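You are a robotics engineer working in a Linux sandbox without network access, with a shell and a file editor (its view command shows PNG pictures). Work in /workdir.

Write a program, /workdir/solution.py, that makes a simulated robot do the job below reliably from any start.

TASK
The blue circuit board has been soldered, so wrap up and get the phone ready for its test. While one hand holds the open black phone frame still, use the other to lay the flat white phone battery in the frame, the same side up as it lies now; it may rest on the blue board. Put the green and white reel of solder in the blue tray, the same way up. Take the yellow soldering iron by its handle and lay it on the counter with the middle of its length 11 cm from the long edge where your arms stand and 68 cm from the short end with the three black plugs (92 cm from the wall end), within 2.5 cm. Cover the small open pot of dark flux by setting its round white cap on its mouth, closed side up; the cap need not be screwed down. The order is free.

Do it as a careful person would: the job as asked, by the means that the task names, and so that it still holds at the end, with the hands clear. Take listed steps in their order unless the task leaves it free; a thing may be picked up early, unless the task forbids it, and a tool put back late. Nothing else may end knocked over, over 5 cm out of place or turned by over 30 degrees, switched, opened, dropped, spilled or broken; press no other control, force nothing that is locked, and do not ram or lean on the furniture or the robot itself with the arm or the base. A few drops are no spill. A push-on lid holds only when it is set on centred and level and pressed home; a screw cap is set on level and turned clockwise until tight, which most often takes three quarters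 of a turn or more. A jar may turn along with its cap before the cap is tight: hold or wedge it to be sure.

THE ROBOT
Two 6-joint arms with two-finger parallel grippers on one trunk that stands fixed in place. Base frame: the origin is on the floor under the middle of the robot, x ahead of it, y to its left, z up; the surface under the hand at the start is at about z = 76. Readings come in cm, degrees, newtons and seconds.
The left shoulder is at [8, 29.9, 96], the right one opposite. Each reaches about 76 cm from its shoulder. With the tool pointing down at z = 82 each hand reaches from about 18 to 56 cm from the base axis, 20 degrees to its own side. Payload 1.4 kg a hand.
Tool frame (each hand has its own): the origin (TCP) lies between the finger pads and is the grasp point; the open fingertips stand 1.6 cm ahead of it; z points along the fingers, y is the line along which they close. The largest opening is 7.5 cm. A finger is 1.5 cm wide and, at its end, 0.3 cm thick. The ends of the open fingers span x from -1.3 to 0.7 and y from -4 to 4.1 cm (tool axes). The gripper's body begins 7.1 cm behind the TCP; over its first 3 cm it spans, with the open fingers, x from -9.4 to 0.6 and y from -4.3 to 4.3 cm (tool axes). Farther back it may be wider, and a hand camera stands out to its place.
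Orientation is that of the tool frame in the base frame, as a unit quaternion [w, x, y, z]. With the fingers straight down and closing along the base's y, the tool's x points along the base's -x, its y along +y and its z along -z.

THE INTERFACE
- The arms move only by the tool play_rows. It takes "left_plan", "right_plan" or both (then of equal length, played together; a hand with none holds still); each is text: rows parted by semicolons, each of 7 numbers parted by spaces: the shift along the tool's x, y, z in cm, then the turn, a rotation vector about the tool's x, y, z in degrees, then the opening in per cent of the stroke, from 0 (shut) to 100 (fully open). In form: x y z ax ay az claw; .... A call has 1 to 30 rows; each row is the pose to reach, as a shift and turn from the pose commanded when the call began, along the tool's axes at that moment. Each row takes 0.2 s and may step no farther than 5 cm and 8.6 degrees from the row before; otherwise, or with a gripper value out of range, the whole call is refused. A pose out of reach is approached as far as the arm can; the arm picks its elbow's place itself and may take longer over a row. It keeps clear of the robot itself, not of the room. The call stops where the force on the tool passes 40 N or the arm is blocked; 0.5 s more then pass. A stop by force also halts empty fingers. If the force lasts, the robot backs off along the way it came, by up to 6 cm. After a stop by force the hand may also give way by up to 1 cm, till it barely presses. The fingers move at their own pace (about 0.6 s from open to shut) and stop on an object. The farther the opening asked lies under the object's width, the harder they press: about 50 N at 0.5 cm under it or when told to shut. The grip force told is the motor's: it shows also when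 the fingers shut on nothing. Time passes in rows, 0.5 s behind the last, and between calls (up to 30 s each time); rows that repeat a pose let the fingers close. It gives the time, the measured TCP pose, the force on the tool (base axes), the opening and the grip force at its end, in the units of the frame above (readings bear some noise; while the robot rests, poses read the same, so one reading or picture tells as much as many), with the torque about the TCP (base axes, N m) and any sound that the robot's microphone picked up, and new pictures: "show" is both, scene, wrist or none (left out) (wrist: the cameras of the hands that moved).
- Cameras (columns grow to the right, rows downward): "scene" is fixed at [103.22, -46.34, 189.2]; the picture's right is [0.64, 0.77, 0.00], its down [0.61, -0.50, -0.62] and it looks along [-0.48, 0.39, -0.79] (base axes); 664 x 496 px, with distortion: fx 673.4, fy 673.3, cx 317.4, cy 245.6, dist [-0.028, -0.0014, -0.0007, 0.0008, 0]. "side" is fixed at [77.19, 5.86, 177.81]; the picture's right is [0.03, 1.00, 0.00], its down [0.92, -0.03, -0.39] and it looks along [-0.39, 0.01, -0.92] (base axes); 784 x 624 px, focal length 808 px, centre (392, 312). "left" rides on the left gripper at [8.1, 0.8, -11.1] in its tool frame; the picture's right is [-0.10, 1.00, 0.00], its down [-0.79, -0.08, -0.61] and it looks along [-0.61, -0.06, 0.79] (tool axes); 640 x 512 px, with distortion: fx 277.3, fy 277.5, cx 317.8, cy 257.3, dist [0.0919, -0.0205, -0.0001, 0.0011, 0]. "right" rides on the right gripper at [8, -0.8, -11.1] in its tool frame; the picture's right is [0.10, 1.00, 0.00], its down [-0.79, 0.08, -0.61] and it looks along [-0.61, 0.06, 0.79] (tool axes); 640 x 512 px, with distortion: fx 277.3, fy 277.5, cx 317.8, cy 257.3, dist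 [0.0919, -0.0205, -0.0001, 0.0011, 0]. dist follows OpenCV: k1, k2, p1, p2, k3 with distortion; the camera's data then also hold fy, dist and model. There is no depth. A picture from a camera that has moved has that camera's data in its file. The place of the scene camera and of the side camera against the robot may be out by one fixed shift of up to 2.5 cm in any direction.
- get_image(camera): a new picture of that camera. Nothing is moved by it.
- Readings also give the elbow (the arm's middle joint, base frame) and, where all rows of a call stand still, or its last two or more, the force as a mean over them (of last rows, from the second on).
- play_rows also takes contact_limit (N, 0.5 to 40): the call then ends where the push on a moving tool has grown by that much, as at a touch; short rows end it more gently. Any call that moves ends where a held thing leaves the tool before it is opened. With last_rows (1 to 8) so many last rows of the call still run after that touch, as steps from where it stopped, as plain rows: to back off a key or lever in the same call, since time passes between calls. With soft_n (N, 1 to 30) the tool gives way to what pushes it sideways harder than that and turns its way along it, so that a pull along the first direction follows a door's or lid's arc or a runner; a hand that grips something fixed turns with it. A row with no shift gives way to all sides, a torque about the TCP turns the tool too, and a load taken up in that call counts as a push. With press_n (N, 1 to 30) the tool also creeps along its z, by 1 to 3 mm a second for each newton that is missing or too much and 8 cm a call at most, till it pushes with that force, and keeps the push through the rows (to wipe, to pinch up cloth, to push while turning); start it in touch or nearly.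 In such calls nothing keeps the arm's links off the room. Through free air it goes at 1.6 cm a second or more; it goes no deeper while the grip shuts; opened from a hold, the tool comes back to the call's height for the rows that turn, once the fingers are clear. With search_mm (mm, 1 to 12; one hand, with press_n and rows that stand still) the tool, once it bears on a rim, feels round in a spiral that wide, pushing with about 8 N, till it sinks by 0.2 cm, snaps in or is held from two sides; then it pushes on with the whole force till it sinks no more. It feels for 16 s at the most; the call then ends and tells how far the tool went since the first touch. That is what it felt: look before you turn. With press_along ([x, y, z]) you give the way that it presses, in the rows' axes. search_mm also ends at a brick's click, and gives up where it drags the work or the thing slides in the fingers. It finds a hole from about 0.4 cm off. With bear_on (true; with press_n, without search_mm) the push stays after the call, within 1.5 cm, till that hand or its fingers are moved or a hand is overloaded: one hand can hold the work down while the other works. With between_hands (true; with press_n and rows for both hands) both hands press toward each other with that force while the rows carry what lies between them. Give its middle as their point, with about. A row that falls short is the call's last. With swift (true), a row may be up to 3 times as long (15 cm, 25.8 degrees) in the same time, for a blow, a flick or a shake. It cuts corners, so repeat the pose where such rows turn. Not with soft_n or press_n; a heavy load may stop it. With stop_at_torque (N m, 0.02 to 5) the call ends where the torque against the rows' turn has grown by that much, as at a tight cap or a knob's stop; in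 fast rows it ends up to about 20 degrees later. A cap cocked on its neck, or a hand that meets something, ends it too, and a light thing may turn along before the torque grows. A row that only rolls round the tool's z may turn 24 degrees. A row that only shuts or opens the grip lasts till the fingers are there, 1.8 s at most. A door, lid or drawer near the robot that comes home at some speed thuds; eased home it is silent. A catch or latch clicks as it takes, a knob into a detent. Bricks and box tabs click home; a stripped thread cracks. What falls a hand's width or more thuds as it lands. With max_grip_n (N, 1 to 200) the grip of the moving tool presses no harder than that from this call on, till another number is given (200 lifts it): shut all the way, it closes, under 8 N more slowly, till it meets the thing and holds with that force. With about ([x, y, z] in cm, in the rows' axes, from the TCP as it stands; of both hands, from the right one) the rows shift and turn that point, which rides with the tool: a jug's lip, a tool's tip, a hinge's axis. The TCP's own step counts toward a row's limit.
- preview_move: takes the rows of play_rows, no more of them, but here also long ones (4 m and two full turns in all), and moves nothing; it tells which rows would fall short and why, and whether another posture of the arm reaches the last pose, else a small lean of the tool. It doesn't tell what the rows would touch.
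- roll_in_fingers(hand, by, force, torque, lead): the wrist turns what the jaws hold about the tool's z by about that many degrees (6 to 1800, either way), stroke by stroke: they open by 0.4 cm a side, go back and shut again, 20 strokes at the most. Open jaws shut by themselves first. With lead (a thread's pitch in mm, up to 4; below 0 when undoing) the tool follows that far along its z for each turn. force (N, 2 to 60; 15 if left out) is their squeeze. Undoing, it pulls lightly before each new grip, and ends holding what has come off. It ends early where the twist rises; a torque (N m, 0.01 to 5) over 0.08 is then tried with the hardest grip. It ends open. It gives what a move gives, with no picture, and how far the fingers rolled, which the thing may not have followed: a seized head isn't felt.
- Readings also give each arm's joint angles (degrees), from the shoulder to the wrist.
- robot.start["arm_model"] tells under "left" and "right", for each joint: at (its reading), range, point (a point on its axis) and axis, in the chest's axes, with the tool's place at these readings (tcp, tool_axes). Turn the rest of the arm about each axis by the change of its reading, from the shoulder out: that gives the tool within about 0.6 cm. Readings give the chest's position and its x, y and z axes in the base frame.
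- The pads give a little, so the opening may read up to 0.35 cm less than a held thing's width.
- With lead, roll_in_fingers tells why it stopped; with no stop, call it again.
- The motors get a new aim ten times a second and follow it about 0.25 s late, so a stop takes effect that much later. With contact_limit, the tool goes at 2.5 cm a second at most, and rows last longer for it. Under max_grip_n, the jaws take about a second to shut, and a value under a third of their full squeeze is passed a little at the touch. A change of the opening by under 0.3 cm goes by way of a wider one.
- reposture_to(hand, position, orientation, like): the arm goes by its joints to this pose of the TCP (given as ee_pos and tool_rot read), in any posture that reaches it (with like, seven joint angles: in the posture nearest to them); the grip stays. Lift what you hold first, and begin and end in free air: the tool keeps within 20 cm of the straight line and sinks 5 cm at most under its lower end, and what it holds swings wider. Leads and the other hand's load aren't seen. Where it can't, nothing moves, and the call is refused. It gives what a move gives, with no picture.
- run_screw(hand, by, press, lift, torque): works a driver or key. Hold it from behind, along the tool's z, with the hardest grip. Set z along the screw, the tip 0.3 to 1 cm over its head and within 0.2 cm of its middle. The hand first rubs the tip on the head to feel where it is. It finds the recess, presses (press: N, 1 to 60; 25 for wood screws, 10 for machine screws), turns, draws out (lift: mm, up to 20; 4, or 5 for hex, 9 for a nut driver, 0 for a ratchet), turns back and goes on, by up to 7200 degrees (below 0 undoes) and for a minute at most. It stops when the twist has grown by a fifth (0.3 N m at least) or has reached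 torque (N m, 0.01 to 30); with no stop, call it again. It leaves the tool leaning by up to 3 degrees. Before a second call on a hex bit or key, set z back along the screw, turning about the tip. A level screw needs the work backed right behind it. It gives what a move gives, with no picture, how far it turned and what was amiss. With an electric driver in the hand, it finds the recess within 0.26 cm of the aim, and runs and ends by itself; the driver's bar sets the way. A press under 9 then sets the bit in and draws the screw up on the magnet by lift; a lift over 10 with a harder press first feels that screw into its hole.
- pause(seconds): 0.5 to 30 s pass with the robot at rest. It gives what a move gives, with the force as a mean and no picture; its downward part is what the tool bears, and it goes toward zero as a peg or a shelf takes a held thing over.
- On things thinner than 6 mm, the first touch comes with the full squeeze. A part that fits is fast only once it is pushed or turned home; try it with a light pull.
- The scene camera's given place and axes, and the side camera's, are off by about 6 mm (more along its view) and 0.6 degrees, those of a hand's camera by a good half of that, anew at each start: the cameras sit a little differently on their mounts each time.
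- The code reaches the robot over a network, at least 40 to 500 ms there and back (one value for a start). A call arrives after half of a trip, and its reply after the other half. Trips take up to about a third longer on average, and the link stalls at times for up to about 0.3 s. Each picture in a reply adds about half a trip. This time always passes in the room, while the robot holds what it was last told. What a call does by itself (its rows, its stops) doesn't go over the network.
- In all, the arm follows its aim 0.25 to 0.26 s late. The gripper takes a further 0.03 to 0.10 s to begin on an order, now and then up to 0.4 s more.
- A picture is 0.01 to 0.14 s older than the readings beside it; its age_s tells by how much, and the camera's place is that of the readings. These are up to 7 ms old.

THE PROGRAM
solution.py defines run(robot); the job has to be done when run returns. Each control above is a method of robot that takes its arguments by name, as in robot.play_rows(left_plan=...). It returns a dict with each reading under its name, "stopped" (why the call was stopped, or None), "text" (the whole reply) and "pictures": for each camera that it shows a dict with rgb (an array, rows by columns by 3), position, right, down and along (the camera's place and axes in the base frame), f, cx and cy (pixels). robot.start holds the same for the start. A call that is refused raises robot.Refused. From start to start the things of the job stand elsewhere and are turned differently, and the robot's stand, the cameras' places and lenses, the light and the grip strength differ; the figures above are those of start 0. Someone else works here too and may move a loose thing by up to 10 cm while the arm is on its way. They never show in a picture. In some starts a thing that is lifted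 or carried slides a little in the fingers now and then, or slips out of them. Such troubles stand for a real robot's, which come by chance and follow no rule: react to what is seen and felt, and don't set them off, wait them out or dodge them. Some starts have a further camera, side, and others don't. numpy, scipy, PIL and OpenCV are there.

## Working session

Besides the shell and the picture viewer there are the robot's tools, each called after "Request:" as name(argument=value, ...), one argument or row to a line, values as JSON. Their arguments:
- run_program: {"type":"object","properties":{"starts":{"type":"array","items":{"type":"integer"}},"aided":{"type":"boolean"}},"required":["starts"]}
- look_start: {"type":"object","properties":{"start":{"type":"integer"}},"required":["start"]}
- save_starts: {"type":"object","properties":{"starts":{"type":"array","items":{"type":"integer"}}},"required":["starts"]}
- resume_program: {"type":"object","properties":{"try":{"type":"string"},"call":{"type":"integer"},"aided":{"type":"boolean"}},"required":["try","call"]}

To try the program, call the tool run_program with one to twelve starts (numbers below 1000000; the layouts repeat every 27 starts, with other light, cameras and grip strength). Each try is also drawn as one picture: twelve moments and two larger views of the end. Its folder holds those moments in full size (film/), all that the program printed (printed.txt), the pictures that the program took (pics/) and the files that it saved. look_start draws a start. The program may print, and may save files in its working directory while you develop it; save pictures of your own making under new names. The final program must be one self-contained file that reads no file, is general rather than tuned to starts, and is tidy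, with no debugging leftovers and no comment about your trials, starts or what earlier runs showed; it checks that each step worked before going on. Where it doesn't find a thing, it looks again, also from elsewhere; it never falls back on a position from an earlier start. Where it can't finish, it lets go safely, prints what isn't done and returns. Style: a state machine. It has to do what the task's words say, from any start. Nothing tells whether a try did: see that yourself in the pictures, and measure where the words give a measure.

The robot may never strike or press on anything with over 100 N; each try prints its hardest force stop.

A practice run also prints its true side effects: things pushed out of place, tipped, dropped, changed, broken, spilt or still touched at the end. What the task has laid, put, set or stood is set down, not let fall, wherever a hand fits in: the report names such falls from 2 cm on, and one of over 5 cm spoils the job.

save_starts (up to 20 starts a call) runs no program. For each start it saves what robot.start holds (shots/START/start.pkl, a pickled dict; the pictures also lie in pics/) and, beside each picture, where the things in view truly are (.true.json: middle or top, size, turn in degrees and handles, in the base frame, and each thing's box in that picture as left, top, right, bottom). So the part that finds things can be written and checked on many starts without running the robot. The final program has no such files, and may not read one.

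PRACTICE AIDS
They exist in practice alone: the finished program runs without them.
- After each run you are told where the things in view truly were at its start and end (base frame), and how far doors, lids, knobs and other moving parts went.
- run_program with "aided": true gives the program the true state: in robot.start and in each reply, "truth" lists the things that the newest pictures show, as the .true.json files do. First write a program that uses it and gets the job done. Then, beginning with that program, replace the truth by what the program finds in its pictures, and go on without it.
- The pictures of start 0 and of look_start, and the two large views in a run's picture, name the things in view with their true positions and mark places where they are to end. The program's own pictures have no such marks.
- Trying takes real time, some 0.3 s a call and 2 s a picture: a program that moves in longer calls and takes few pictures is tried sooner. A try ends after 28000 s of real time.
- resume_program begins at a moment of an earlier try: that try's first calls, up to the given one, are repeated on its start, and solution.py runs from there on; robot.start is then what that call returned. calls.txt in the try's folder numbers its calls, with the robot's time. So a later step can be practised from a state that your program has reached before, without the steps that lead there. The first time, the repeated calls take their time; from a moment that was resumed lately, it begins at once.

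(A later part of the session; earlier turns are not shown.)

```bash
cd /workdir; ls; wc -l dev/parts/*; cat dev/build.sh; cat dev/parts/10_head.py dev/parts/20_arm.py dev/parts/30_view.py
```

```text
dev
pics
runs
shots
solution.py
start0
view
    5 dev/parts/10_head.py
  148 dev/parts/20_arm.py
  112 dev/parts/30_view.py
  168 dev/parts/40_calib.py
  202 dev/parts/50_find.py
  141 dev/parts/60_rig.py
  423 dev/parts/70_job.py
 1199 total
#!/bin/bash
# usage: build.sh [extra files]  -> solution.py with the logging wrapper
cd /workdir && cat dev/parts/*.py "$@" dev/logwrap.py > solution.py && python3 -c "import solution"
import cv2
import numpy as np
from scipy.spatial import ConvexHull

COUNTER = 76.0  # height of the counter top


# ---------------------------------------------------------------- geometry

def turn(vector):
    """Rotation matrix of a rotation vector in radians."""
    return cv2.Rodrigues(np.asarray(vector, float))[0]


def turn_vector(matrix):
    """Rotation vector of a rotation matrix."""
    sine = np.array([matrix[2, 1] - matrix[1, 2], matrix[0, 2] - matrix[2, 0], matrix[1, 0] - matrix[0, 1]]) / 2
    size = np.linalg.norm(sine)
    angle = np.arctan2(size, (np.trace(matrix) - 1) / 2)
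    if angle > 3:
        return cv2.Rodrigues(np.ascontiguousarray(matrix))[0].ravel()
    return sine * (angle / size if size > 1e-12 else 1)


def pose(position=(0, 0, 0), rotation=np.eye(3)):
    result = np.eye(4)
    result[:3, :3], result[:3, 3] = rotation, position
    return result


def small_pose(values):
    return pose(values[:3], turn(values[3:]))


def pose_vector(transform):
    return np.r_[transform[:3, 3], turn_vector(transform[:3, :3])]


def pose_about(point, vector):
    rotation = turn(vector)
    return pose(point - rotation @ point, rotation)


def apply(transform, points):
    return points @ transform[:3, :3].T + transform[:3, 3]


def nearest_rotation(columns):
    u, _, v = np.linalg.svd(np.array(columns, float).T)
    return u @ v


def flat_pose(x, y, yaw=0.0, z=COUNTER):
    """Pose of a thing that lies flat, yaw in degrees."""
    return pose((x, y, z), turn((0, 0, np.radians(yaw))))


def yaw_of(transform):
    return np.degrees(np.arctan2(transform[1, 0], transform[0, 0]))


def tool_pose(position, yaw=0.0, lean=0.0, roll=0.0):
    """Fingers down, then swung sideways by roll, forward by lean and round the vertical by yaw."""
    yaw, lean, roll = np.radians([yaw, lean, roll])
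    return pose(position, turn((0, 0, yaw)) @ turn((0, -lean, 0)) @ turn((roll, 0, 0)) @ np.diag([-1.0, 1, -1]))


def shifted(transform, x=0.0, y=0.0, z=0.0):
    return pose((x, y, z)) @ transform


def difference(start, end):
    """Distance in cm and angle in degrees between two poses."""
    return (np.linalg.norm(end[:3, 3] - start[:3, 3]),
            np.degrees(np.linalg.norm(turn_vector(start[:3, :3].T @ end[:3, :3]))))


# ---------------------------------------------------------------- the arms

class Arm:
    """Kinematics of one arm, with the errors that part its readings from its true pose."""

    # One standard deviation of: joint offsets, shift and tilt of the arm's foot, shift and tilt of the camera.
    SPREAD = np.r_[np.radians([1, 0.7, 0.7, 2.5, 2.5, 2.5]), [0.7] * 3, np.radians([0.5] * 3),
                   [0.25, 0.25, 0.4], np.radians([0.4] * 3)]

    def __init__(self, side, start):
        model = start["arm_model"][side]
        chest = np.array(start["chest position"], float)
        self.side = side
        self.region = (28, 78, -25, 62) if side == "left" else (28, 78, -82, 25)  # of the counter that it can see
        self.used = [i for i, axis in enumerate(model["axis"]) if any(axis)]
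        self.zero = np.radians(model["at"])[self.used]
        self.limits = np.radians(model["range"])[self.used]
        self.axes = np.array(model["axis"])[self.used]
        self.axes /= np.linalg.norm(self.axes, axis=1, keepdims=True)
        self.points = np.array(model["point"])[self.used] + chest
        self.home = pose(model["tcp"] + chest, nearest_rotation(model["tool_axes"]))
        self.errors = np.zeros(len(self.SPREAD))
        self.opening = 100.0
        self.update(start)

    def update(self, reply):
        w, *vector = reply[self.side + "_tool_rot"]
        angle = 2 * np.arctan2(np.linalg.norm(vector), w)
        self.read = pose(reply[self.side + "_ee_pos"], turn(np.array(vector) * angle / np.linalg.norm(vector)))
        self.joints = np.radians(reply[self.side + "_joint angles"])[self.used]
        self.gap = reply[self.side + "_finger_gap"]
        self.force = np.array(reply[self.side + "_wrist_force"])

    def forward(self, joints):
        """Tool pose and Jacobian of the flawless arm."""
        chain, axes, points = np.eye(4), [], []
        for axis, point, angle in zip(self.axes, self.points, joints - self.zero):
            axes.append(chain[:3, :3] @ axis)
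            points.append(apply(chain, point))
            chain = chain @ pose_about(point, axis * angle)
        tool = chain @ self.home
        return tool, np.vstack([np.cross(axes, tool[:3, 3] - np.array(points)).T, np.transpose(axes)])

    def inverse(self, target, joints=None):
        """Joint angles at which the flawless arm has this pose, and by how much it falls short."""
        joints = np.radians([0, 45, 70, 50, 90, 0]) if joints is None else joints
        weight = np.array([1, 1, 1, 20, 20, 20])
        for _ in range(25):
            tool, jacobian = self.forward(joints)
            miss = weight * np.r_[target[:3, 3] - tool[:3, 3], turn_vector(target[:3, :3] @ tool[:3, :3].T)]
            if np.linalg.norm(miss) < 1e-3:
                break
            jacobian = jacobian * weight[:, None]
            step = np.linalg.solve(jacobian.T @ jacobian + 0.3 * np.eye(6), jacobian.T @ miss)
            joints = np.clip(joints + step * min(1, 0.5 / np.abs(step).max()), *self.limits.T)
        return joints, np.linalg.norm(miss)

    def foot(self, errors):
        return shifted(pose_about(self.points[1], errors[9:12]), *errors[6:9])

    def correction(self, joints, errors):
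        """The transform that takes a pose as read to the true one."""
        return self.foot(errors) @ self.forward(joints + errors[:6])[0] @ np.linalg.inv(self.forward(joints)[0])

    @property
    def tool(self):
        return self.correction(self.joints, self.errors) @ self.read

    def joints_for(self, target, near=None):
        """Joint readings at which the tool truly has this pose, and by how much it falls short."""
        joints, short = self.inverse(np.linalg.inv(self.foot(self.errors)) @ target, near)
        return joints - self.errors[:6], short

    def reading_for(self, target):
        """The pose that is read when the tool truly has this one."""
        return np.linalg.inv(self.correction(self.joints_for(target)[0], self.errors)) @ target


# ---------------------------------------------------------------- pictures

class Grid:
    """A patch of the counter as a picture from above: rows along x, columns along y."""

    def __init__(self, x0, x1, y0, y1, step=0.1):
        self.origin, self.step = np.array([x0, y0], float), step
        self.shape = (round((x1 - x0) / step), round((y1 - y0) / step))
        self.x = (x0 + step * np.arange(self.shape[0], dtype=np.float32))[:, None]
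        self.y = (y0 + step * np.arange(self.shape[1], dtype=np.float32))[None, :]

    @classmethod
    def around(cls, point, radius, step=0.1):
        return cls(point[0] - radius, point[0] + radius, point[1] - radius, point[1] + radius, step)

    def place(self, row, column):
        return self.origin + self.step * np.stack([row, column], -1)

    def cell(self, points):
        """Nearest row and column of these points."""
        index = np.round((points[..., :2] - self.origin) / self.step).astype(int)
        return tuple(np.moveaxis(np.clip(index, 0, np.array(self.shape) - 1), -1, 0))

    def blur(self, image, size):
        return cv2.GaussianBlur(image, (0, 0), size / self.step)

    def disc(self, diameter):
        return cv2.getStructuringElement(cv2.MORPH_ELLIPSE, (int(diameter / self.step) | 1,) * 2)


def gripper_solids(gap):
    """Corners of the two fingers and of the gripper's body, in the tool frame."""
    finger = np.array([(x, y + gap / 2, z) for z, xs, ys in ((1.6, (-0.6, 0.7), (0, 0.35)), (-7.1, (-9.4, 0.7), (0, 3.0)))
                       for x in xs for y in ys])
    body = np.array([(x, y, z) for x in (-9.4, 1.0) for y in (-6, 6) for z in (-6.4, -14)])
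    return [finger, finger * (1, -1, 1), body]


class View:
    """A picture of a hand's camera, freed of distortion, and the pose that it was taken from."""

    SPREAD = np.r_[[0.04] * 3, np.radians([0.08] * 3)]  # of the errors that the arm's calibration leaves

    def __init__(self, arm, picture):
        self.arm, self.joints, self.gap = arm, arm.joints, arm.gap
        self.read_tool, self.errors = arm.read, np.zeros(6)
        self.read = pose(picture["position"], nearest_rotation([picture[k] for k in ("right", "down", "along")]))
        self.lens = np.array([[picture["f"], 0, picture["cx"]], [0, picture.get("fy", picture["f"]), picture["cy"]], [0, 0, 1]])
        size = picture["rgb"].shape[1::-1]
        maps = cv2.initUndistortRectifyMap(self.lens, np.array(picture.get("dist", np.zeros(5)), float), None,
                                           self.lens, size, cv2.CV_32FC1)
        self.rgb = cv2.remap(picture["rgb"], *maps, cv2.INTER_CUBIC, borderMode=cv2.BORDER_REPLICATE).astype(np.float32)
        self.clear = cv2.remap(np.ones(size[::-1], np.uint8), *maps, cv2.INTER_NEAREST)
        self.settle()
        for solid in gripper_solids(arm.gap):
            self.hide(apply(self.tool, solid))
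        self.rgb /= self.counter_colour()

    def camera_at(self, errors):
        return self.arm.correction(self.joints, errors) @ self.read @ small_pose(errors[12:]) @ small_pose(self.errors)

    def settle(self):
        """Take over the arm's present calibration."""
        self.camera = self.camera_at(self.arm.errors)
        self.tool = self.arm.correction(self.joints, self.arm.errors) @ self.read_tool

    def project(self, points, camera=None):
        camera = self.camera if camera is None else camera
        local = (points - camera[:3, 3]) @ camera[:3, :3] @ self.lens.T
        return local[..., :2] / np.maximum(local[..., 2:], 0.5)

    def hide(self, corners, margin=9):
        """Mark what lies behind this convex solid as unseen."""
        hull = cv2.convexHull(self.project(corners).astype(np.int32))
        cv2.fillConvexPoly(self.clear, hull, 0)
        cv2.polylines(self.clear, [hull], True, 0, 2 * margin)

    def sample(self, image, pixels):
        pixels = pixels.astype(np.float32).reshape(len(pixels), -1, 2)
        return cv2.remap(image, pixels, None, cv2.INTER_LINEAR)

    def from_above(self, grid, height=0.0):
        """The picture laid onto a level plane, and its pixels per cm there (0 where it shows nothing)."""
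        position = self.camera[:3, 3]
        corner = np.r_[grid.origin, COUNTER + height] - position
        mapping = self.lens @ self.camera[:3, :3].T @ np.c_[(0, grid.step, 0), (grid.step, 0, 0), corner]
        rgb, clear = (cv2.warpPerspective(image, mapping, grid.shape[::-1], flags=kind | cv2.WARP_INVERSE_MAP)
                      for image, kind in ((self.rgb, cv2.INTER_LINEAR), (self.clear, cv2.INTER_NEAREST)))
        x, y, drop = grid.x - np.float32(position[0]), grid.y - np.float32(position[1]), np.float32(-corner[2])
        along = self.camera[:3, 2].astype(np.float32)
        square = x * x + y * y + drop * drop
        ahead = x * along[0] + y * along[1] - drop * along[2] > 0
        return rgb, np.float32(self.lens[0, 0]) * drop / square * (clear & ahead & (square < (3.2 * drop) ** 2))

    def counter_colour(self):
        """The counter is the commonest bright thing in sight."""
        rgb, detail = self.from_above(Grid(*self.arm.region, 0.5))
        seen = rgb[detail > 0.25 * detail.max()] if detail.any() else self.rgb.reshape(-1, 3)
        least = seen.min(1)
        return np.median(seen[least >= np.percentile(least, 60)], axis=0) + 1


def mosaic(views, grid, height):
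    """All views blended on a level plane, the sharpest counting most, and where any of them sees it."""
    total, weight = np.zeros((*grid.shape, 3), np.float32), np.zeros(grid.shape, np.float32)
    for view in views:
        rgb, detail = view.from_above(grid, height)
        total += rgb * detail[..., None] ** 3
        weight += detail ** 3
    return (total + 1e-3) / (weight[..., None] + 1e-3), weight > 2.5 ** 3
```

```bash
cd /workdir; cat dev/parts/40_calib.py dev/parts/50_find.py
```

```text
# ---------------------------------------------------------------- self-calibration

def on_counter(rgb, seen, grid):
    """What is seen beyond the counter's near edge: all that lies behind a patch of bare counter."""
    bare = cv2.morphologyEx(np.uint8((rgb.mean(2) > 0.75) & seen), cv2.MORPH_OPEN, grid.disc(1.8))
    return seen & (np.maximum.accumulate(bare, axis=0) > 0)


class Texture:
    """The marks on the counter as one view shows them from above."""

    def __init__(self, view):
        self.view = view
        self.grid = grid = Grid(*view.arm.region)
        rgb, detail = view.from_above(grid)
        grey = np.maximum(rgb.mean(2), 0)
        seen = np.float32(on_counter(rgb, detail > 3, grid))
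        shade = grid.blur(np.log(grey + 0.07), 0.09)
        marks = (shade - grid.blur(shade * seen, 0.6) / (grid.blur(seen, 0.6) + 1e-3)) * seen
        self.image = np.uint8(np.clip(128 + 50 * marks / (np.sqrt(grid.blur(marks ** 2, 0.6)) + 0.04), 0, 255))
        self.mask = cv2.erode(np.uint8(seen), np.ones((15, 15)))
        corners = cv2.goodFeaturesToTrack(self.image, 500, 0.015, 6, mask=self.mask, blockSize=7)
        self.corners = np.zeros((0, 2), np.float32) if corners is None else corners[:, 0]
        self.pale = grid.blur(grey, 0.5) > 0.75
        self.looks = None

    def rays(self, corners):
        """Directions, in the camera's frame, in which these corners lie."""
        points = np.c_[self.grid.place(corners[:, 1], corners[:, 0]), np.full(len(corners), COUNTER)]
        return apply(np.linalg.inv(self.view.camera), points)

    @staticmethod
    def at(image, corners):
        return image[tuple(corners[:, ::-1].astype(int).T)]

    def descriptors(self):
        if self.looks is None:
            points = [cv2.KeyPoint(float(x), float(y), 4.5, 0) for x, y in self.corners]
            self.looks = cv2.SIFT_create().compute(self.image, points)[1]
        return self.looks

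    def recognise(self, other):
        """Pairs of corners that look alike and lie up to some centimetres apart."""
        a, b = self.descriptors(), other.descriptors()
        unlike = (a * a).sum(1)[:, None] + (b * b).sum(1) - 2 * a @ b.T
        unlike[np.linalg.norm(self.corners[:, None] - other.corners, axis=2) > 70] = 1e9
        best = unlike.argmin(1)
        good = (unlike.argmin(0)[best] == np.arange(len(a))) & (unlike.min(1) < 300 ** 2)
        here, there = self.corners[good], other.corners[best[good]]
        if len(here) < 10:
            return here[:0], there[:0]
        agree = cv2.estimateAffine2D(here, there, ransacReprojThreshold=4)[1].ravel() > 0
        return here[agree], there[agree]

    def track(self, other):
        """Pairs of corners that nearly coincide, to a fraction of a pixel."""
        here = self.corners[self.at(other.mask, self.corners) > 0]
        if len(here) == 0:
            return here, here
        window = dict(winSize=(13, 13), maxLevel=1)
        there, found, unlike = cv2.calcOpticalFlowPyrLK(self.image, other.image, here, None, **window)
        back = cv2.calcOpticalFlowPyrLK(other.image, self.image, there, None, **window)[0]
        patches = [np.array([cv2.getRectSubPix(texture.image, (11, 11), tuple(map(float, corner))).ravel()
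                             for corner in corners], float) for texture, corners in ((self, here), (other, there))]
        a, b = (patch - patch.mean(1, keepdims=True) for patch in patches)
        alike = (a * b).sum(1) / np.sqrt((a * a).sum(1) * (b * b).sum(1) + 1)
        good = (found.ravel() > 0) & (alike > 0.8) & (np.linalg.norm(back - here, axis=1) < 0.4)
        return here[good], there[good]


def shared_marks(views, match):
    """For each mark that two views show: their indices, their rays, and whether it seems part of the counter."""
    textures = [Texture(view) for view in views]
    found = [(np.zeros((0, 2), int), np.zeros((0, 2, 3)), np.zeros(0, bool))]
    for i, a in enumerate(textures):
        for j, b in enumerate(textures[:i]):
            here, there = match(a, b) if len(a.corners) and len(b.corners) else ((), ())
            if len(here) >= 8:
                found.append((np.tile((i, j), (len(here), 1)), np.stack([a.rays(here), b.rays(there)], 1), a.at(a.pale, here)))
    return [np.concatenate(part) for part in zip(*found)]


def mark_misses(cameras, rays):
    """For each mark, how far its two rays pass each other and how far apart they meet the counter."""
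    rays = np.einsum("nkij,nkj->nki", cameras[..., :3, :3], rays)
    slopes = rays[..., :2] / -rays[..., 2:]
    hits = cameras[..., :2, 3] + slopes * (cameras[..., 2:3, 3] - COUNTER)
    apart, parallax = hits[:, 0] - hits[:, 1], slopes[:, 0] - slopes[:, 1]
    parallax /= np.linalg.norm(parallax, axis=1, keepdims=True) + 1e-9
    return np.c_[apart[:, 0] * parallax[:, 1] - apart[:, 1] * parallax[:, 0], (apart * parallax).sum(1)]


def fingertip_misses(views):
    """A function of the arm's errors: how far, in pixels, the fingertips are from where the pictures show them."""
    view = views[0]
    tips = np.array([(0.55, side * (view.gap / 2 + 0.18), 1.55) for side in (-1, 1)])
    tips = apply(np.linalg.inv(view.read) @ view.read_tool, tips)
    brightest = np.max([each.rgb.mean(2) for each in views], axis=0)
    seen = []
    for corner in view.project(tips, np.eye(4)).astype(int) - 35:
        window = brightest[corner[1]:corner[1] + 80, corner[0]:corner[0] + 70]
        labels = cv2.connectedComponents(np.uint8(cv2.resize(window, None, fx=4, fy=4) < 0.58))[1]
        rows, columns = np.nonzero(labels == np.bincount(labels[labels > 0]).argmax())
        top = rows < rows.min() + 8
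        seen.append(corner + (np.array([columns[top].mean(), rows.min() + 4]) - 1.5) / 4)
    return lambda errors: (view.project(tips, small_pose(errors[12:])) - seen).ravel()


def slopes_of(function, values, step=1e-5):
    """Derivatives of a function by each of these values, along a last axis."""
    base = function(values)
    return np.stack([(function(values + step * unit) - base) / step for unit in np.eye(len(values))], -1)


def adjust(arm, views, tips, marks, tolerances):
    """Fit the arm's errors, and a little slack for each view, so that the marks agree between the views."""
    pairs, rays, pale = marks
    owners, own = [arm, *views], len(arm.errors)
    spread = np.concatenate([owner.SPREAD for owner in owners])
    motion = np.zeros((len(views), 6, len(spread)))
    motion[..., own:] = np.eye(6 * len(views)).reshape(len(views), 6, -1)
    for block, view in zip(motion, views):
        undo = np.linalg.inv(view.camera)
        block[:, :own] = slopes_of(lambda errors: pose_vector(undo @ view.camera_at(errors)), arm.errors)
    for tolerance in np.repeat(tolerances, 3):
        cameras = np.array([view.camera for view in views])[pairs]
        misses = mark_misses(cameras, rays)
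        local = slopes_of(lambda v: mark_misses(cameras @ [small_pose(v[:6]), small_pose(v[6:])], rays), np.zeros(12))
        rows = local[..., :6] @ motion[pairs[:, 0]] + local[..., 6:] @ motion[pairs[:, 1]]
        trust = np.cumprod(1 / (1 + (misses / tolerance) ** 2), axis=1) * 0.5 / tolerance
        trust[:, 1] *= np.where(pale | (misses[:, 1] < 0), 1, 0.15)  # other marks may lie higher, but never lower
        rows = np.vstack([(rows * trust[..., None]).reshape(-1, len(spread)), np.diag(1 / spread),
                          np.pad(slopes_of(tips, arm.errors), ((0, 0), (0, len(spread) - own))) / 0.4])
        errors = np.concatenate([owner.errors for owner in owners])
        errors -= np.linalg.solve(rows.T @ rows, rows.T @ np.r_[(misses * trust).ravel(), errors / spread, tips(arm.errors) / 0.4])
        for owner, values in zip(owners, np.split(errors, range(own, len(errors), 6))):
            owner.errors = values
        for view in views:
            view.settle()


def calibrate(arm, views):
    """Learn the arm's errors from pictures taken with open fingers. Tells whether the pictures then agree."""
    tips = fingertip_misses(views)
    for match, tolerances in ((Texture.recognise, (4, 1.5, 0.6, 0.3)), (Texture.track, (0.4, 0.2, 0.1)), (Texture.track, (0.1, 0.06))):
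        marks = shared_marks(views, match)
        if len(marks[0]) < 50:
            return False
        adjust(arm, views, tips, marks, tolerances)
    misses = mark_misses(np.array([view.camera for view in views])[marks[0]], marks[1])
    arm.dbg = (len(misses), np.median(np.abs(misses[:, 0])), np.sum(np.abs(misses).max(1) < 0.08), np.bincount(marks[0].ravel()))  # DBG
    return np.median(np.abs(misses[:, 0])) < 0.1


def join(arm, views, other_views):
    """Shift one arm's foot so that its views meet the other arm's where both see the counter."""
    grid, reach = Grid(28, 76, -30, 30, 0.15), 28
    images = []
    for group in (other_views, views):
        rgb, seen = mosaic(group, grid, 0.5)
        inside = cv2.erode(np.float32(on_counter(rgb, seen, grid)), grid.disc(1.5))
        images.append((grid.blur(rgb, 0.15) - grid.blur(rgb, 0.8)) * inside[..., None])
    match = cv2.matchTemplate(images[0], images[1][reach:-reach, reach:-reach], cv2.TM_CCORR)
    arm.errors[6:8] += (np.array(np.unravel_index(match.argmax(), match.shape)) - reach) * grid.step
    for view in views:
        view.settle()


# ---------------------------------------------------------------- finding things

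def ramp(values, low, high):
    return np.clip((values - low) / (high - low), 0, 1)


def traits(rgb, seen, grid):
    """How much each place of a mosaic has of each trait, from 0 to 1."""
    red, green, blue = cv2.split(np.maximum(rgb, 0))
    grey, most = (red + green + blue) / 3, np.maximum(np.maximum(red, green), blue) + 0.05
    smooth = grid.blur(grey, 0.06)
    ink = cv2.morphologyEx(smooth, cv2.MORPH_BLACKHAT, grid.disc(0.7))
    white = ramp(grey, 0.5, 0.75) * ramp((most - np.minimum(np.minimum(red, green), blue)) / most, 0.35, 0.2)
    found = {
        "blue": ramp((blue - red) / most, 0.2, 0.4) * ramp((blue - green) / most, 0.03, 0.12),
        "green": ramp((green - np.maximum(red, blue)) / most, 0.05, 0.2),
        "yellow": ramp((green - blue) / most, 0.2, 0.4) * ramp((red - green) / most, 0.0, 0.1) * ramp(red, 0.3, 0.5),
        "dark": ramp(most, 0.65, 0.35),
        "white": white,
        "print": cv2.dilate(ramp(ink, 0.02, 0.09), grid.disc(0.5)) * white,
    }
    found = {name: np.where(seen, image, np.float32(0.5)) for name, image in found.items()}
    found.update({"no " + name: 1 - image for name, image in found.items()})
    slope = np.dstack(np.gradient(np.log(smooth + 0.1), grid.step)) * cv2.erode(np.float32(seen), np.ones((5, 5)))[..., None]
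    found["darker outside"] = -slope / (np.linalg.norm(slope, axis=2, keepdims=True) + 0.12)
    found["lighter outside"] = -found["darker outside"]
    return found


class Box:
    """A rectangle with round corners, whose middle lies on the x axis of a thing."""

    def __init__(self, length, width, radius=0.0, middle=0.0):
        self.half, self.radius, self.middle = np.array([length, width]) / 2, radius, middle

    def distance(self, x, y):
        """From the outline, negative inside."""
        x, y = np.abs(x - self.middle) - self.half[0] + self.radius, np.abs(y) - self.half[1] + self.radius
        return np.hypot(np.maximum(x, 0), np.maximum(y, 0)) + np.minimum(np.maximum(x, y), 0) - self.radius

    def outline(self, step=0.2):
        """Points of the outline and their outward normals."""
        core, points, normals = self.half - self.radius, [], []
        for quarter, (sign_x, sign_y) in enumerate(((1, 1), (-1, 1), (-1, -1), (1, -1))):
            corner = core * (sign_x, sign_y)
            for angle in quarter * np.pi / 2 + np.arange(0, np.pi / 2, step / max(self.radius, 1e-3)):
                normals.append(np.array([np.cos(angle), np.sin(angle)]))
                points.append(corner + self.radius * normals[-1])
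            normal = np.round([np.cos((quarter + 1) * np.pi / 2), np.sin((quarter + 1) * np.pi / 2)])
            for run in np.arange(0, 2 * core[quarter % 2], step):
                normals.append(normal)
                points.append(corner + self.radius * normal + run * np.array([-normal[1], normal[0]]))
        return np.array(points) + (self.middle, 0), np.array(normals)


def disc(diameter):
    return Box(diameter, diameter, diameter / 2)


class Kind:
    """What a thing looks like from above.

    Each sign is a trait that holds between two distances from the outline of a box. They are sought on the
    plane at height `level`. `rim` serves a fine fit: an edge of the top face, the height at which it shows, and
    whether it is darker outside (1) or inside (-1).
    """

    def __init__(self, name, body, height, level, period, step, least, signs, rim=None):
        self.name, self.body, self.height, self.level = name, body, height, level
        self.period, self.step, self.least, self.signs, self.rim = period, step, least, signs, rim
        self.reach = np.linalg.norm(body.half) + 1.5

    def scores(self, found, grid, yaw):
        """How well the thing, turned so, fits at each place of the grid."""
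        along = np.arange(-round(self.reach / grid.step), round(self.reach / grid.step) + 1) * grid.step
        x, y = along[:, None], along[None, :]
        cos, sin = np.cos(np.radians(yaw)), np.sin(np.radians(yaw))
        result = 1.0
        for trait, box, inner, outer in self.signs:
            distance = box.distance(cos * x + sin * y, cos * y - sin * x)
            area = np.clip(np.minimum(distance - inner, outer - distance) / grid.step + 0.5, 0, 1)
            area = area / area.sum()
            if found[trait].ndim == 2:
                mean = cv2.filter2D(found[trait], -1, area)
            else:
                mean = sum(cv2.filter2D(np.ascontiguousarray(found[trait][..., axis]), -1, area * normal)
                           for axis, normal in enumerate(np.gradient(distance, grid.step)))
            result = result * np.maximum(mean, 0)
        return result

    def best(self, views, grid, yaws, base, allowed=True):
        found = traits(*mosaic(views, grid, base + self.level), grid)
        best = (-1, None)
        for yaw in yaws:
            scores = self.scores(found, grid, yaw) * allowed
            if scores.max() > best[0]:
                best = (scores.max(), flat_pose(*grid.place(*np.unravel_index(scores.argmax(), scores.shape)), yaw, COUNTER + base))
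        return best

    def search(self, views, centre, radius, base=0.0):
        """Score and pose of the best fit within this radius, for a thing that stands `base` over the counter."""
        grid = Grid.around(centre, radius + self.reach, self.step)
        yaw_step = np.degrees(2 * self.step / (self.reach - 1.5))
        yaws = np.arange(0, self.period, yaw_step) if self.period else [0]
        score, place = self.best(views, grid, yaws, base, np.hypot(grid.x - centre[0], grid.y - centre[1]) <= radius)
        grid = Grid.around(place[:2, 3], 1 + self.reach, self.step / 2.5)
        yaws = yaw_of(place) + np.linspace(-0.8, 0.8, 9) * yaw_step if self.period else [0]
        return self.best(views, grid, yaws, base, np.hypot(grid.x - place[0, 3], grid.y - place[1, 3]) <= 1)


def kinds():
    tray, reel, frame = Box(10, 16, 1.0), disc(5.4), Box(15.6, 8.6, 1.0)
    battery, cap, mouth = Box(6.3, 4.5, 0.1), disc(3.45), disc(2.6)
    handle, grip, collar = Box(12.6, 1.6, 0.5, -4.0), Box(12.6, 2.4, 0.5, -4.0), Box(1.3, 1.4, 0.3, 2.95)
    return (
        Kind("tray", tray, 1.6, 0.8, 180, 0.3, 0.45,
             [("blue", tray, -9, 0), ("no blue", tray, 0, 1.2), ("no blue", Box(1, 14, 0, 5.8), -9, 0), ("no blue", Box(1, 14, 0, -5.8), -9, 0)]),
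        Kind("reel", reel, 3.0, 3.0, 0, 0.15, 0.2, [("green", reel, -0.45, 0), ("white", reel, -1.9, -0.55), ("dark", reel, -9, -2.3)],
             rim=(disc(4.5), 3.15, 1)),
        Kind("iron", Box(26.9, 2.2, 0.5), 2.2, 1.1, 360, 0.3, 0.25,
             [("yellow", handle, -9, 0), ("no yellow", grip, 0, 0.9), ("dark", collar, -9, 0)]),
        Kind("frame", frame, 0.7, 0.35, 180, 0.25, 0.25,
             [("dark", frame, -0.7, 0), ("no dark", frame, 0, 0.8), ("no white", frame, -9, 0), ("no dark", frame, -1.7, -1.0)]),
        Kind("battery", battery, 0.55, 0.55, 180, 0.12, 0.1,
             [("darker outside", battery, -0.1, 0.1), ("white", battery, -9, 0), ("print", battery, -9, -0.5)], rim=(battery, 0.5, 1)),
        Kind("cap", cap, 0.95, 0.95, 0, 0.1, 0.2,
             [("darker outside", cap, -0.08, 0.08), ("white", cap, -9, -0.1), ("no print", cap, -9, -0.4)], rim=(cap, 0.87, 1)),
        Kind("pot", disc(3.1), 4.7, 4.7, 0, 0.1, 0.25,
             [("lighter outside", mouth, -0.15, 0.15), ("dark", mouth, -9, -0.25), ("no dark", mouth, 0.2, 0.5)], rim=(mouth, 4.8, -1)),
    )


TRAY, REEL, IRON, FRAME, BATTERY, CAP, POT = kinds()


def rim_offsets(kind, place, view, span):
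    """Points and normals of a thing's rim, how far outward of each the picture has an edge, and how sure that is."""
    box, height, polarity = kind.rim
    points, normals = box.outline()
    points = apply(place, np.c_[points, np.full(len(points), height)])
    normals = normals @ place[:3, :2].T
    tangents = np.cross(place[:3, 2], normals)
    pixels = view.project(points)
    outward, along = ((view.project(points + 0.01 * way) - pixels) / 0.01 for way in (normals, tangents))
    along /= np.linalg.norm(along, axis=1, keepdims=True) + 1e-9
    across = along[:, ::-1] * (1, -1)
    detail = (across * outward).sum(1)
    across, detail = across * np.sign(detail)[:, None], np.abs(detail) + 1e-6
    steps = np.arange(-14, 14.1, 0.5)
    probes = pixels[:, None] + across[:, None] * steps[:, None]
    shade = sum(view.sample(view.rgb, probes + along[:, None] * side).mean(2) for side in (-1, 0, 1)) / 3
    clear = view.sample(np.float32(view.clear), probes) > 0.99
    fall = polarity * (shade[:, :-4] - shade[:, 4:]) * (clear[:, :-4] & clear[:, 4:])
    offsets = steps[2:-2] / detail[:, None]
    peaks = (fall > np.roll(fall, 1, 1)) & (fall >= np.roll(fall, -1, 1)) & (np.abs(steps[2:-2]) < 12.5)
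    index = (np.sqrt(np.maximum(fall, 0)) * peaks * np.exp(-(offsets / span) ** 2 / 2)).argmax(1)
    before, peak, after = (fall[np.arange(len(fall)), np.clip(index + k, 0, fall.shape[1] - 1)] for k in (-1, 0, 1))
    offset = (steps[2:-2][index] + 0.25 * (after - before) / np.maximum(2 * peak - before - after, 1e-6)) / detail
    return points, normals, offset, ramp(peak, 0.01, 0.08) * (index > 0) * (detail > 3) * detail


def fit_rim(kind, place, views, height_spread=0.3):
    """The pose at which a thing's rim meets the edges in these views."""
    height = place[2, 3]
    for span in (0.25, 0.2, 0.12, 0.08, 0.06, 0.06):
        rows, misses = [np.diag([1, 1, 1 / height_spread, 10])], [[0, 0, (height - place[2, 3]) / height_spread, 0]]
        for view in views:
            points, normals, offsets, weight = rim_offsets(kind, place, view, span)
            rays = points - view.camera[:3, 3]
            rise = -(normals * rays).sum(1) / (rays @ place[:3, 2])
            spin = np.cross(points - place[:3, 3], normals)[:, 2]
            weight = weight * 0.5 / (1 + (offsets / span) ** 2)
            rows.append(np.c_[normals[:, :2], rise, spin] * weight[:, None])
            misses.append(offsets * weight)
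        step = np.linalg.lstsq(np.vstack(rows), np.concatenate(misses), rcond=None)[0]
        place = pose(place[:3, 3] + step[:3], turn((0, 0, step[3])) @ place[:3, :3])
    return place


def counter_corner(views):
    """Pose of the counter's near corner at the plug end: x points across the counter, y along its edge."""
    grid = Grid(*views[0].arm.region)
    rgb, seen = mosaic(views, grid, 0.0)
    grey = grid.blur(rgb.mean(2), 0.08)
    rise = np.clip(np.gradient(grey, axis=0), -0.03, 0.03) * cv2.erode(np.float32(seen), np.ones((5, 5)))
    x, y, best = grid.x + 0 * grid.y, grid.y + 0 * grid.x, (-np.inf, 0, 0)
    for angle in np.radians(np.arange(-12, 12.01, 0.15)):
        lines = np.round((x * np.cos(angle) + y * np.sin(angle)) / grid.step).astype(int).ravel()
        votes = np.bincount(lines, rise.ravel())
        best = max(best, (votes.max(), votes.argmax() * grid.step, angle))
    strength, edge, angle = best
    corner = flat_pose(0, 0, np.degrees(angle), 0) @ pose((edge, 0, COUNTER))

    along = np.arange(grid.y.min() + 2, 0, grid.step)
    strip = grid.cell(apply(corner, np.array([[(u, v, 0) for u in np.arange(0.8, 6, 0.2)] for v in along])))
    top = np.maximum(ramp(grey, 0.7, 0.88), traits(rgb, seen, grid)["blue"])
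    end = np.cumsum(((0.55 - top) * seen)[strip].mean(1)).argmax()
    if strength < 8 or end < 30 or seen[strip][end - 20:end + 20].mean() < 0.6:
        return None
    return corner @ pose((0, along[end], 0))
```

```bash
cd /workdir; cat dev/parts/60_rig.py; cat dev/logwrap.py
```

```text
# ---------------------------------------------------------------- motion

STROKE = 7.5  # widest opening of the fingers
GRIP_POINT = np.array([0.05, 0, 1.2])  # between the ends of the pads, in the tool frame
CAMERA = np.array([8.1, 0, -11.1])  # in the tool frame
TRAVEL = COUNTER + 10  # lowest height of the tool at which it passes over all that stands on the counter


class Trouble(Exception):
    """A step went wrong; the message says how."""


def wrap(angle, period=360):
    return (angle + period / 2) % period - period / 2


def heading(tool):
    return np.degrees(np.arctan2(-tool[0, 1], tool[1, 1]))


def at_height(transform, z):
    return shifted(transform, z=z - transform[2, 3])


def apart(first, second):
    """Level distance between two poses."""
    return np.linalg.norm(first[:2, 3] - second[:2, 3])


def hand_pose(point, yaw, lean):
    """The grip point stands over this point, and the fingertips reach down to its height."""
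    hand = tool_pose(point, yaw, lean) @ pose(-GRIP_POINT)
    return shifted(hand, z=point[2] - apply(hand, np.array([0.6, 0, 1.6]))[2])


def strain(arm, hand):
    """How near this pose brings the arm to its limits; infinite if it is out of reach."""
    joints, short = arm.joints_for(hand)
    room = np.degrees(np.minimum(joints - arm.limits[:, 0], arm.limits[:, 1] - joints)) - (0, 0, 12, 0, 0, 0)
    return np.inf if short > 0.05 or room.min() < 3 else np.sum((8 / room) ** 2)


def clearance(hand, gap, points):
    """How far these points stay from the fingers, the gripper's body and its camera."""
    camera = CAMERA + [(x, y, z) for x, z in ((1.7, 1.3), (3.1, -0.5), (-1.7, -1.3), (-0.3, -3.1)) for y in (-3, 3)]
    local = np.c_[apply(np.linalg.inv(hand), points), np.ones(len(points))]
    return min((local @ ConvexHull(solid).equations.T).max(1).min() for solid in (*gripper_solids(gap), camera))


def viewpoint(arm, point, aside, height=22):
    """A pose from which the hand's camera looks down on this point, as steeply as the arm's reach allows."""
    yaw = np.degrees(np.arctan2(*(point - arm.points[0])[1::-1]))
    for lean in range(0, 50, 5):
        back = height * np.tan(np.radians(lean + 14))
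        target = tool_pose(apply(flat_pose(*point[:2], yaw), np.array([-back, aside, height])), yaw, lean) @ pose(-CAMERA)
        if strain(arm, target) < 1:
            break
    return target


class Rig:
    """Moves the arms to true poses, feels for contact and takes pictures."""

    def __init__(self, robot):
        self.robot = robot
        self.arms = self.left, self.right = [Arm(side, robot.start) for side in ("left", "right")]

    def play(self, rows, look=False, **options):
        plans = {arm.side + "_plan": "; ".join(" ".join(f"{value:.3f}" for value in (*row, arm.opening)) for row in rows[arm])
                 for arm in rows}
        try:
            reply = self.robot.play_rows(**plans, **options, **({"show": "wrist"} if look else {}))
        except self.robot.Refused as refusal:
            raise Trouble(f"a move was refused: {refusal}") from refusal
        for arm in self.arms:
            arm.update(reply)
        if reply["stopped"]:
            raise Trouble(f"a move was stopped: {reply['stopped']}")
        return [View(arm, reply["pictures"][arm.side]) for arm in rows] if look else []

    def move(self, targets, pace=1.0, look=False, share=1.0):
        """Take each arm straight to its target. Gives the views from there, if asked to look."""
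        ways = {arm: pose_vector(np.linalg.inv(arm.read) @ arm.reading_for(target)) * np.repeat([1, 180 / np.pi], 3) * share
                for arm, target in targets.items()}
        length = max(max(np.linalg.norm(way[:3]) / 4.5, np.linalg.norm(way[3:]) / 8) for way in ways.values())
        count = min(int(length / pace) + 1, 29)
        shares = np.minimum(np.arange(1, count + 1 + look) / count, 1)
        return self.play({arm: np.outer(shares, way) for arm, way in ways.items()}, look)

    def go(self, arm, target, pace=1.0, look=False):
        """Move one arm, turning the way that its wrist allows. Gives the view from there, if asked to look."""
        swing = heading(target) - heading(arm.tool)
        if abs(swing) > 150:
            self.move({arm: pose_about(arm.tool[:3, 3], (0, 0, np.radians(swing / 2))) @ arm.tool}, pace)
        views = self.move({arm: target}, pace, look)
        return views[0] if look else None

    def rise(self, arm, z):
        """Go straight up to this height. The joints' friction holds the hand back at first."""
        target = at_height(arm.tool, z)
        for _ in range(3):
            if arm.tool[2, 3] < z - 0.4:
                self.move({arm: target}, 0.4)

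    def grip(self, arm, gap, force=200, look=False):
        arm.opening = 100 * min(gap / STROKE, 1)
        views = self.play({arm: np.zeros((3, 6))}, look, max_grip_n=force)
        return views[0] if look else None

    def lower(self, arm, target, depth, push=1.1):
        """Go down through the target, by this depth at most, until something bears the hand.

        The joints are soft, so the hand presses by as much as it lags behind its command: `push` cm here.
        Gives the height over the target at which the hand came to rest, and its lag.
        """
        lag = 0.0
        for _ in range(40):
            height = arm.tool[2, 3] - target[2, 3]
            if height < -depth or lag > push + ramp(height, 0.5, 1.2):
                return height, lag
            stride, share = np.clip(height - 1.2, 0.3, 1.0), 1.0 if apart(arm.tool, target) > 0.35 else 0.6
            self.move({arm: at_height(target, arm.tool[2, 3] - stride / share)}, share=share)
            sunk = height - (arm.tool[2, 3] - target[2, 3])
            lag = 0.0 if sunk > 0.6 * stride else lag + stride - sunk
            dbg("      lower", arm.tool[:3, 3] - target[:3, 3], "lag", lag, "ang", difference(arm.tool, target)[1])  # DBG
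            if apart(arm.tool, target) > 2:
                break
        raise Trouble("the hand was hindered on its way down")

    def touch(self, arm, target, depth):
        """Lower the hand until it rests lightly on something. Gives its height over the target then."""
        height, lag = self.lower(arm, target, depth)
        self.move({arm: shifted(arm.tool, z=lag)})
        return height

    def park(self, arm):
        self.rise(arm, TRAVEL)
        arm.opening = 100.0
        self.go(arm, tool_pose((36, np.copysign(34, arm.points[0][1]), 97)))


import pickle as _pickle


class _Logged:
    def __init__(self, robot):
        self._robot, self.start, self.Refused = robot, robot.start, robot.Refused
        self.log = [("start", {}, self._pack(robot.start))]
        self.truth = {}
        self._note(robot.start)

    def _note(self, reply):
        for t in reply.get("truth") or []:
            if "centre" in t:
                self.truth[t["name"]] = t

    @staticmethod
    def _pack(reply):
        out = dict(reply)
        out["pictures"] = {k: dict(v, rgb=cv2.imencode(".jpg", v["rgb"], [cv2.IMWRITE_JPEG_QUALITY, 98, cv2.IMWRITE_JPEG_SAMPLING_FACTOR, cv2.IMWRITE_JPEG_SAMPLING_FACTOR_444])[1]) for k, v in (reply.get("pictures") or {}).items()}
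        return out

    def __getattr__(self, name):
        def call(**k):
            reply = getattr(self._robot, name)(**k)
            self.log.append((name, k, self._pack(reply)))
            self._note(reply)
            return reply
        return call


_run = run


def dbg(*values):
    print('[%d]' % (len(logged.log) - 1), *[v.round(2) if isinstance(v, np.ndarray) else '%.2f' % v if isinstance(v, (float, np.floating)) else v for v in values])


def run(robot):
    global logged
    np.set_printoptions(precision=2, suppress=True, linewidth=200)
    logged = _Logged(robot)
    try:
        _run(logged)
    finally:
        _pickle.dump(logged.log, open("log.pkl", "wb"))
```

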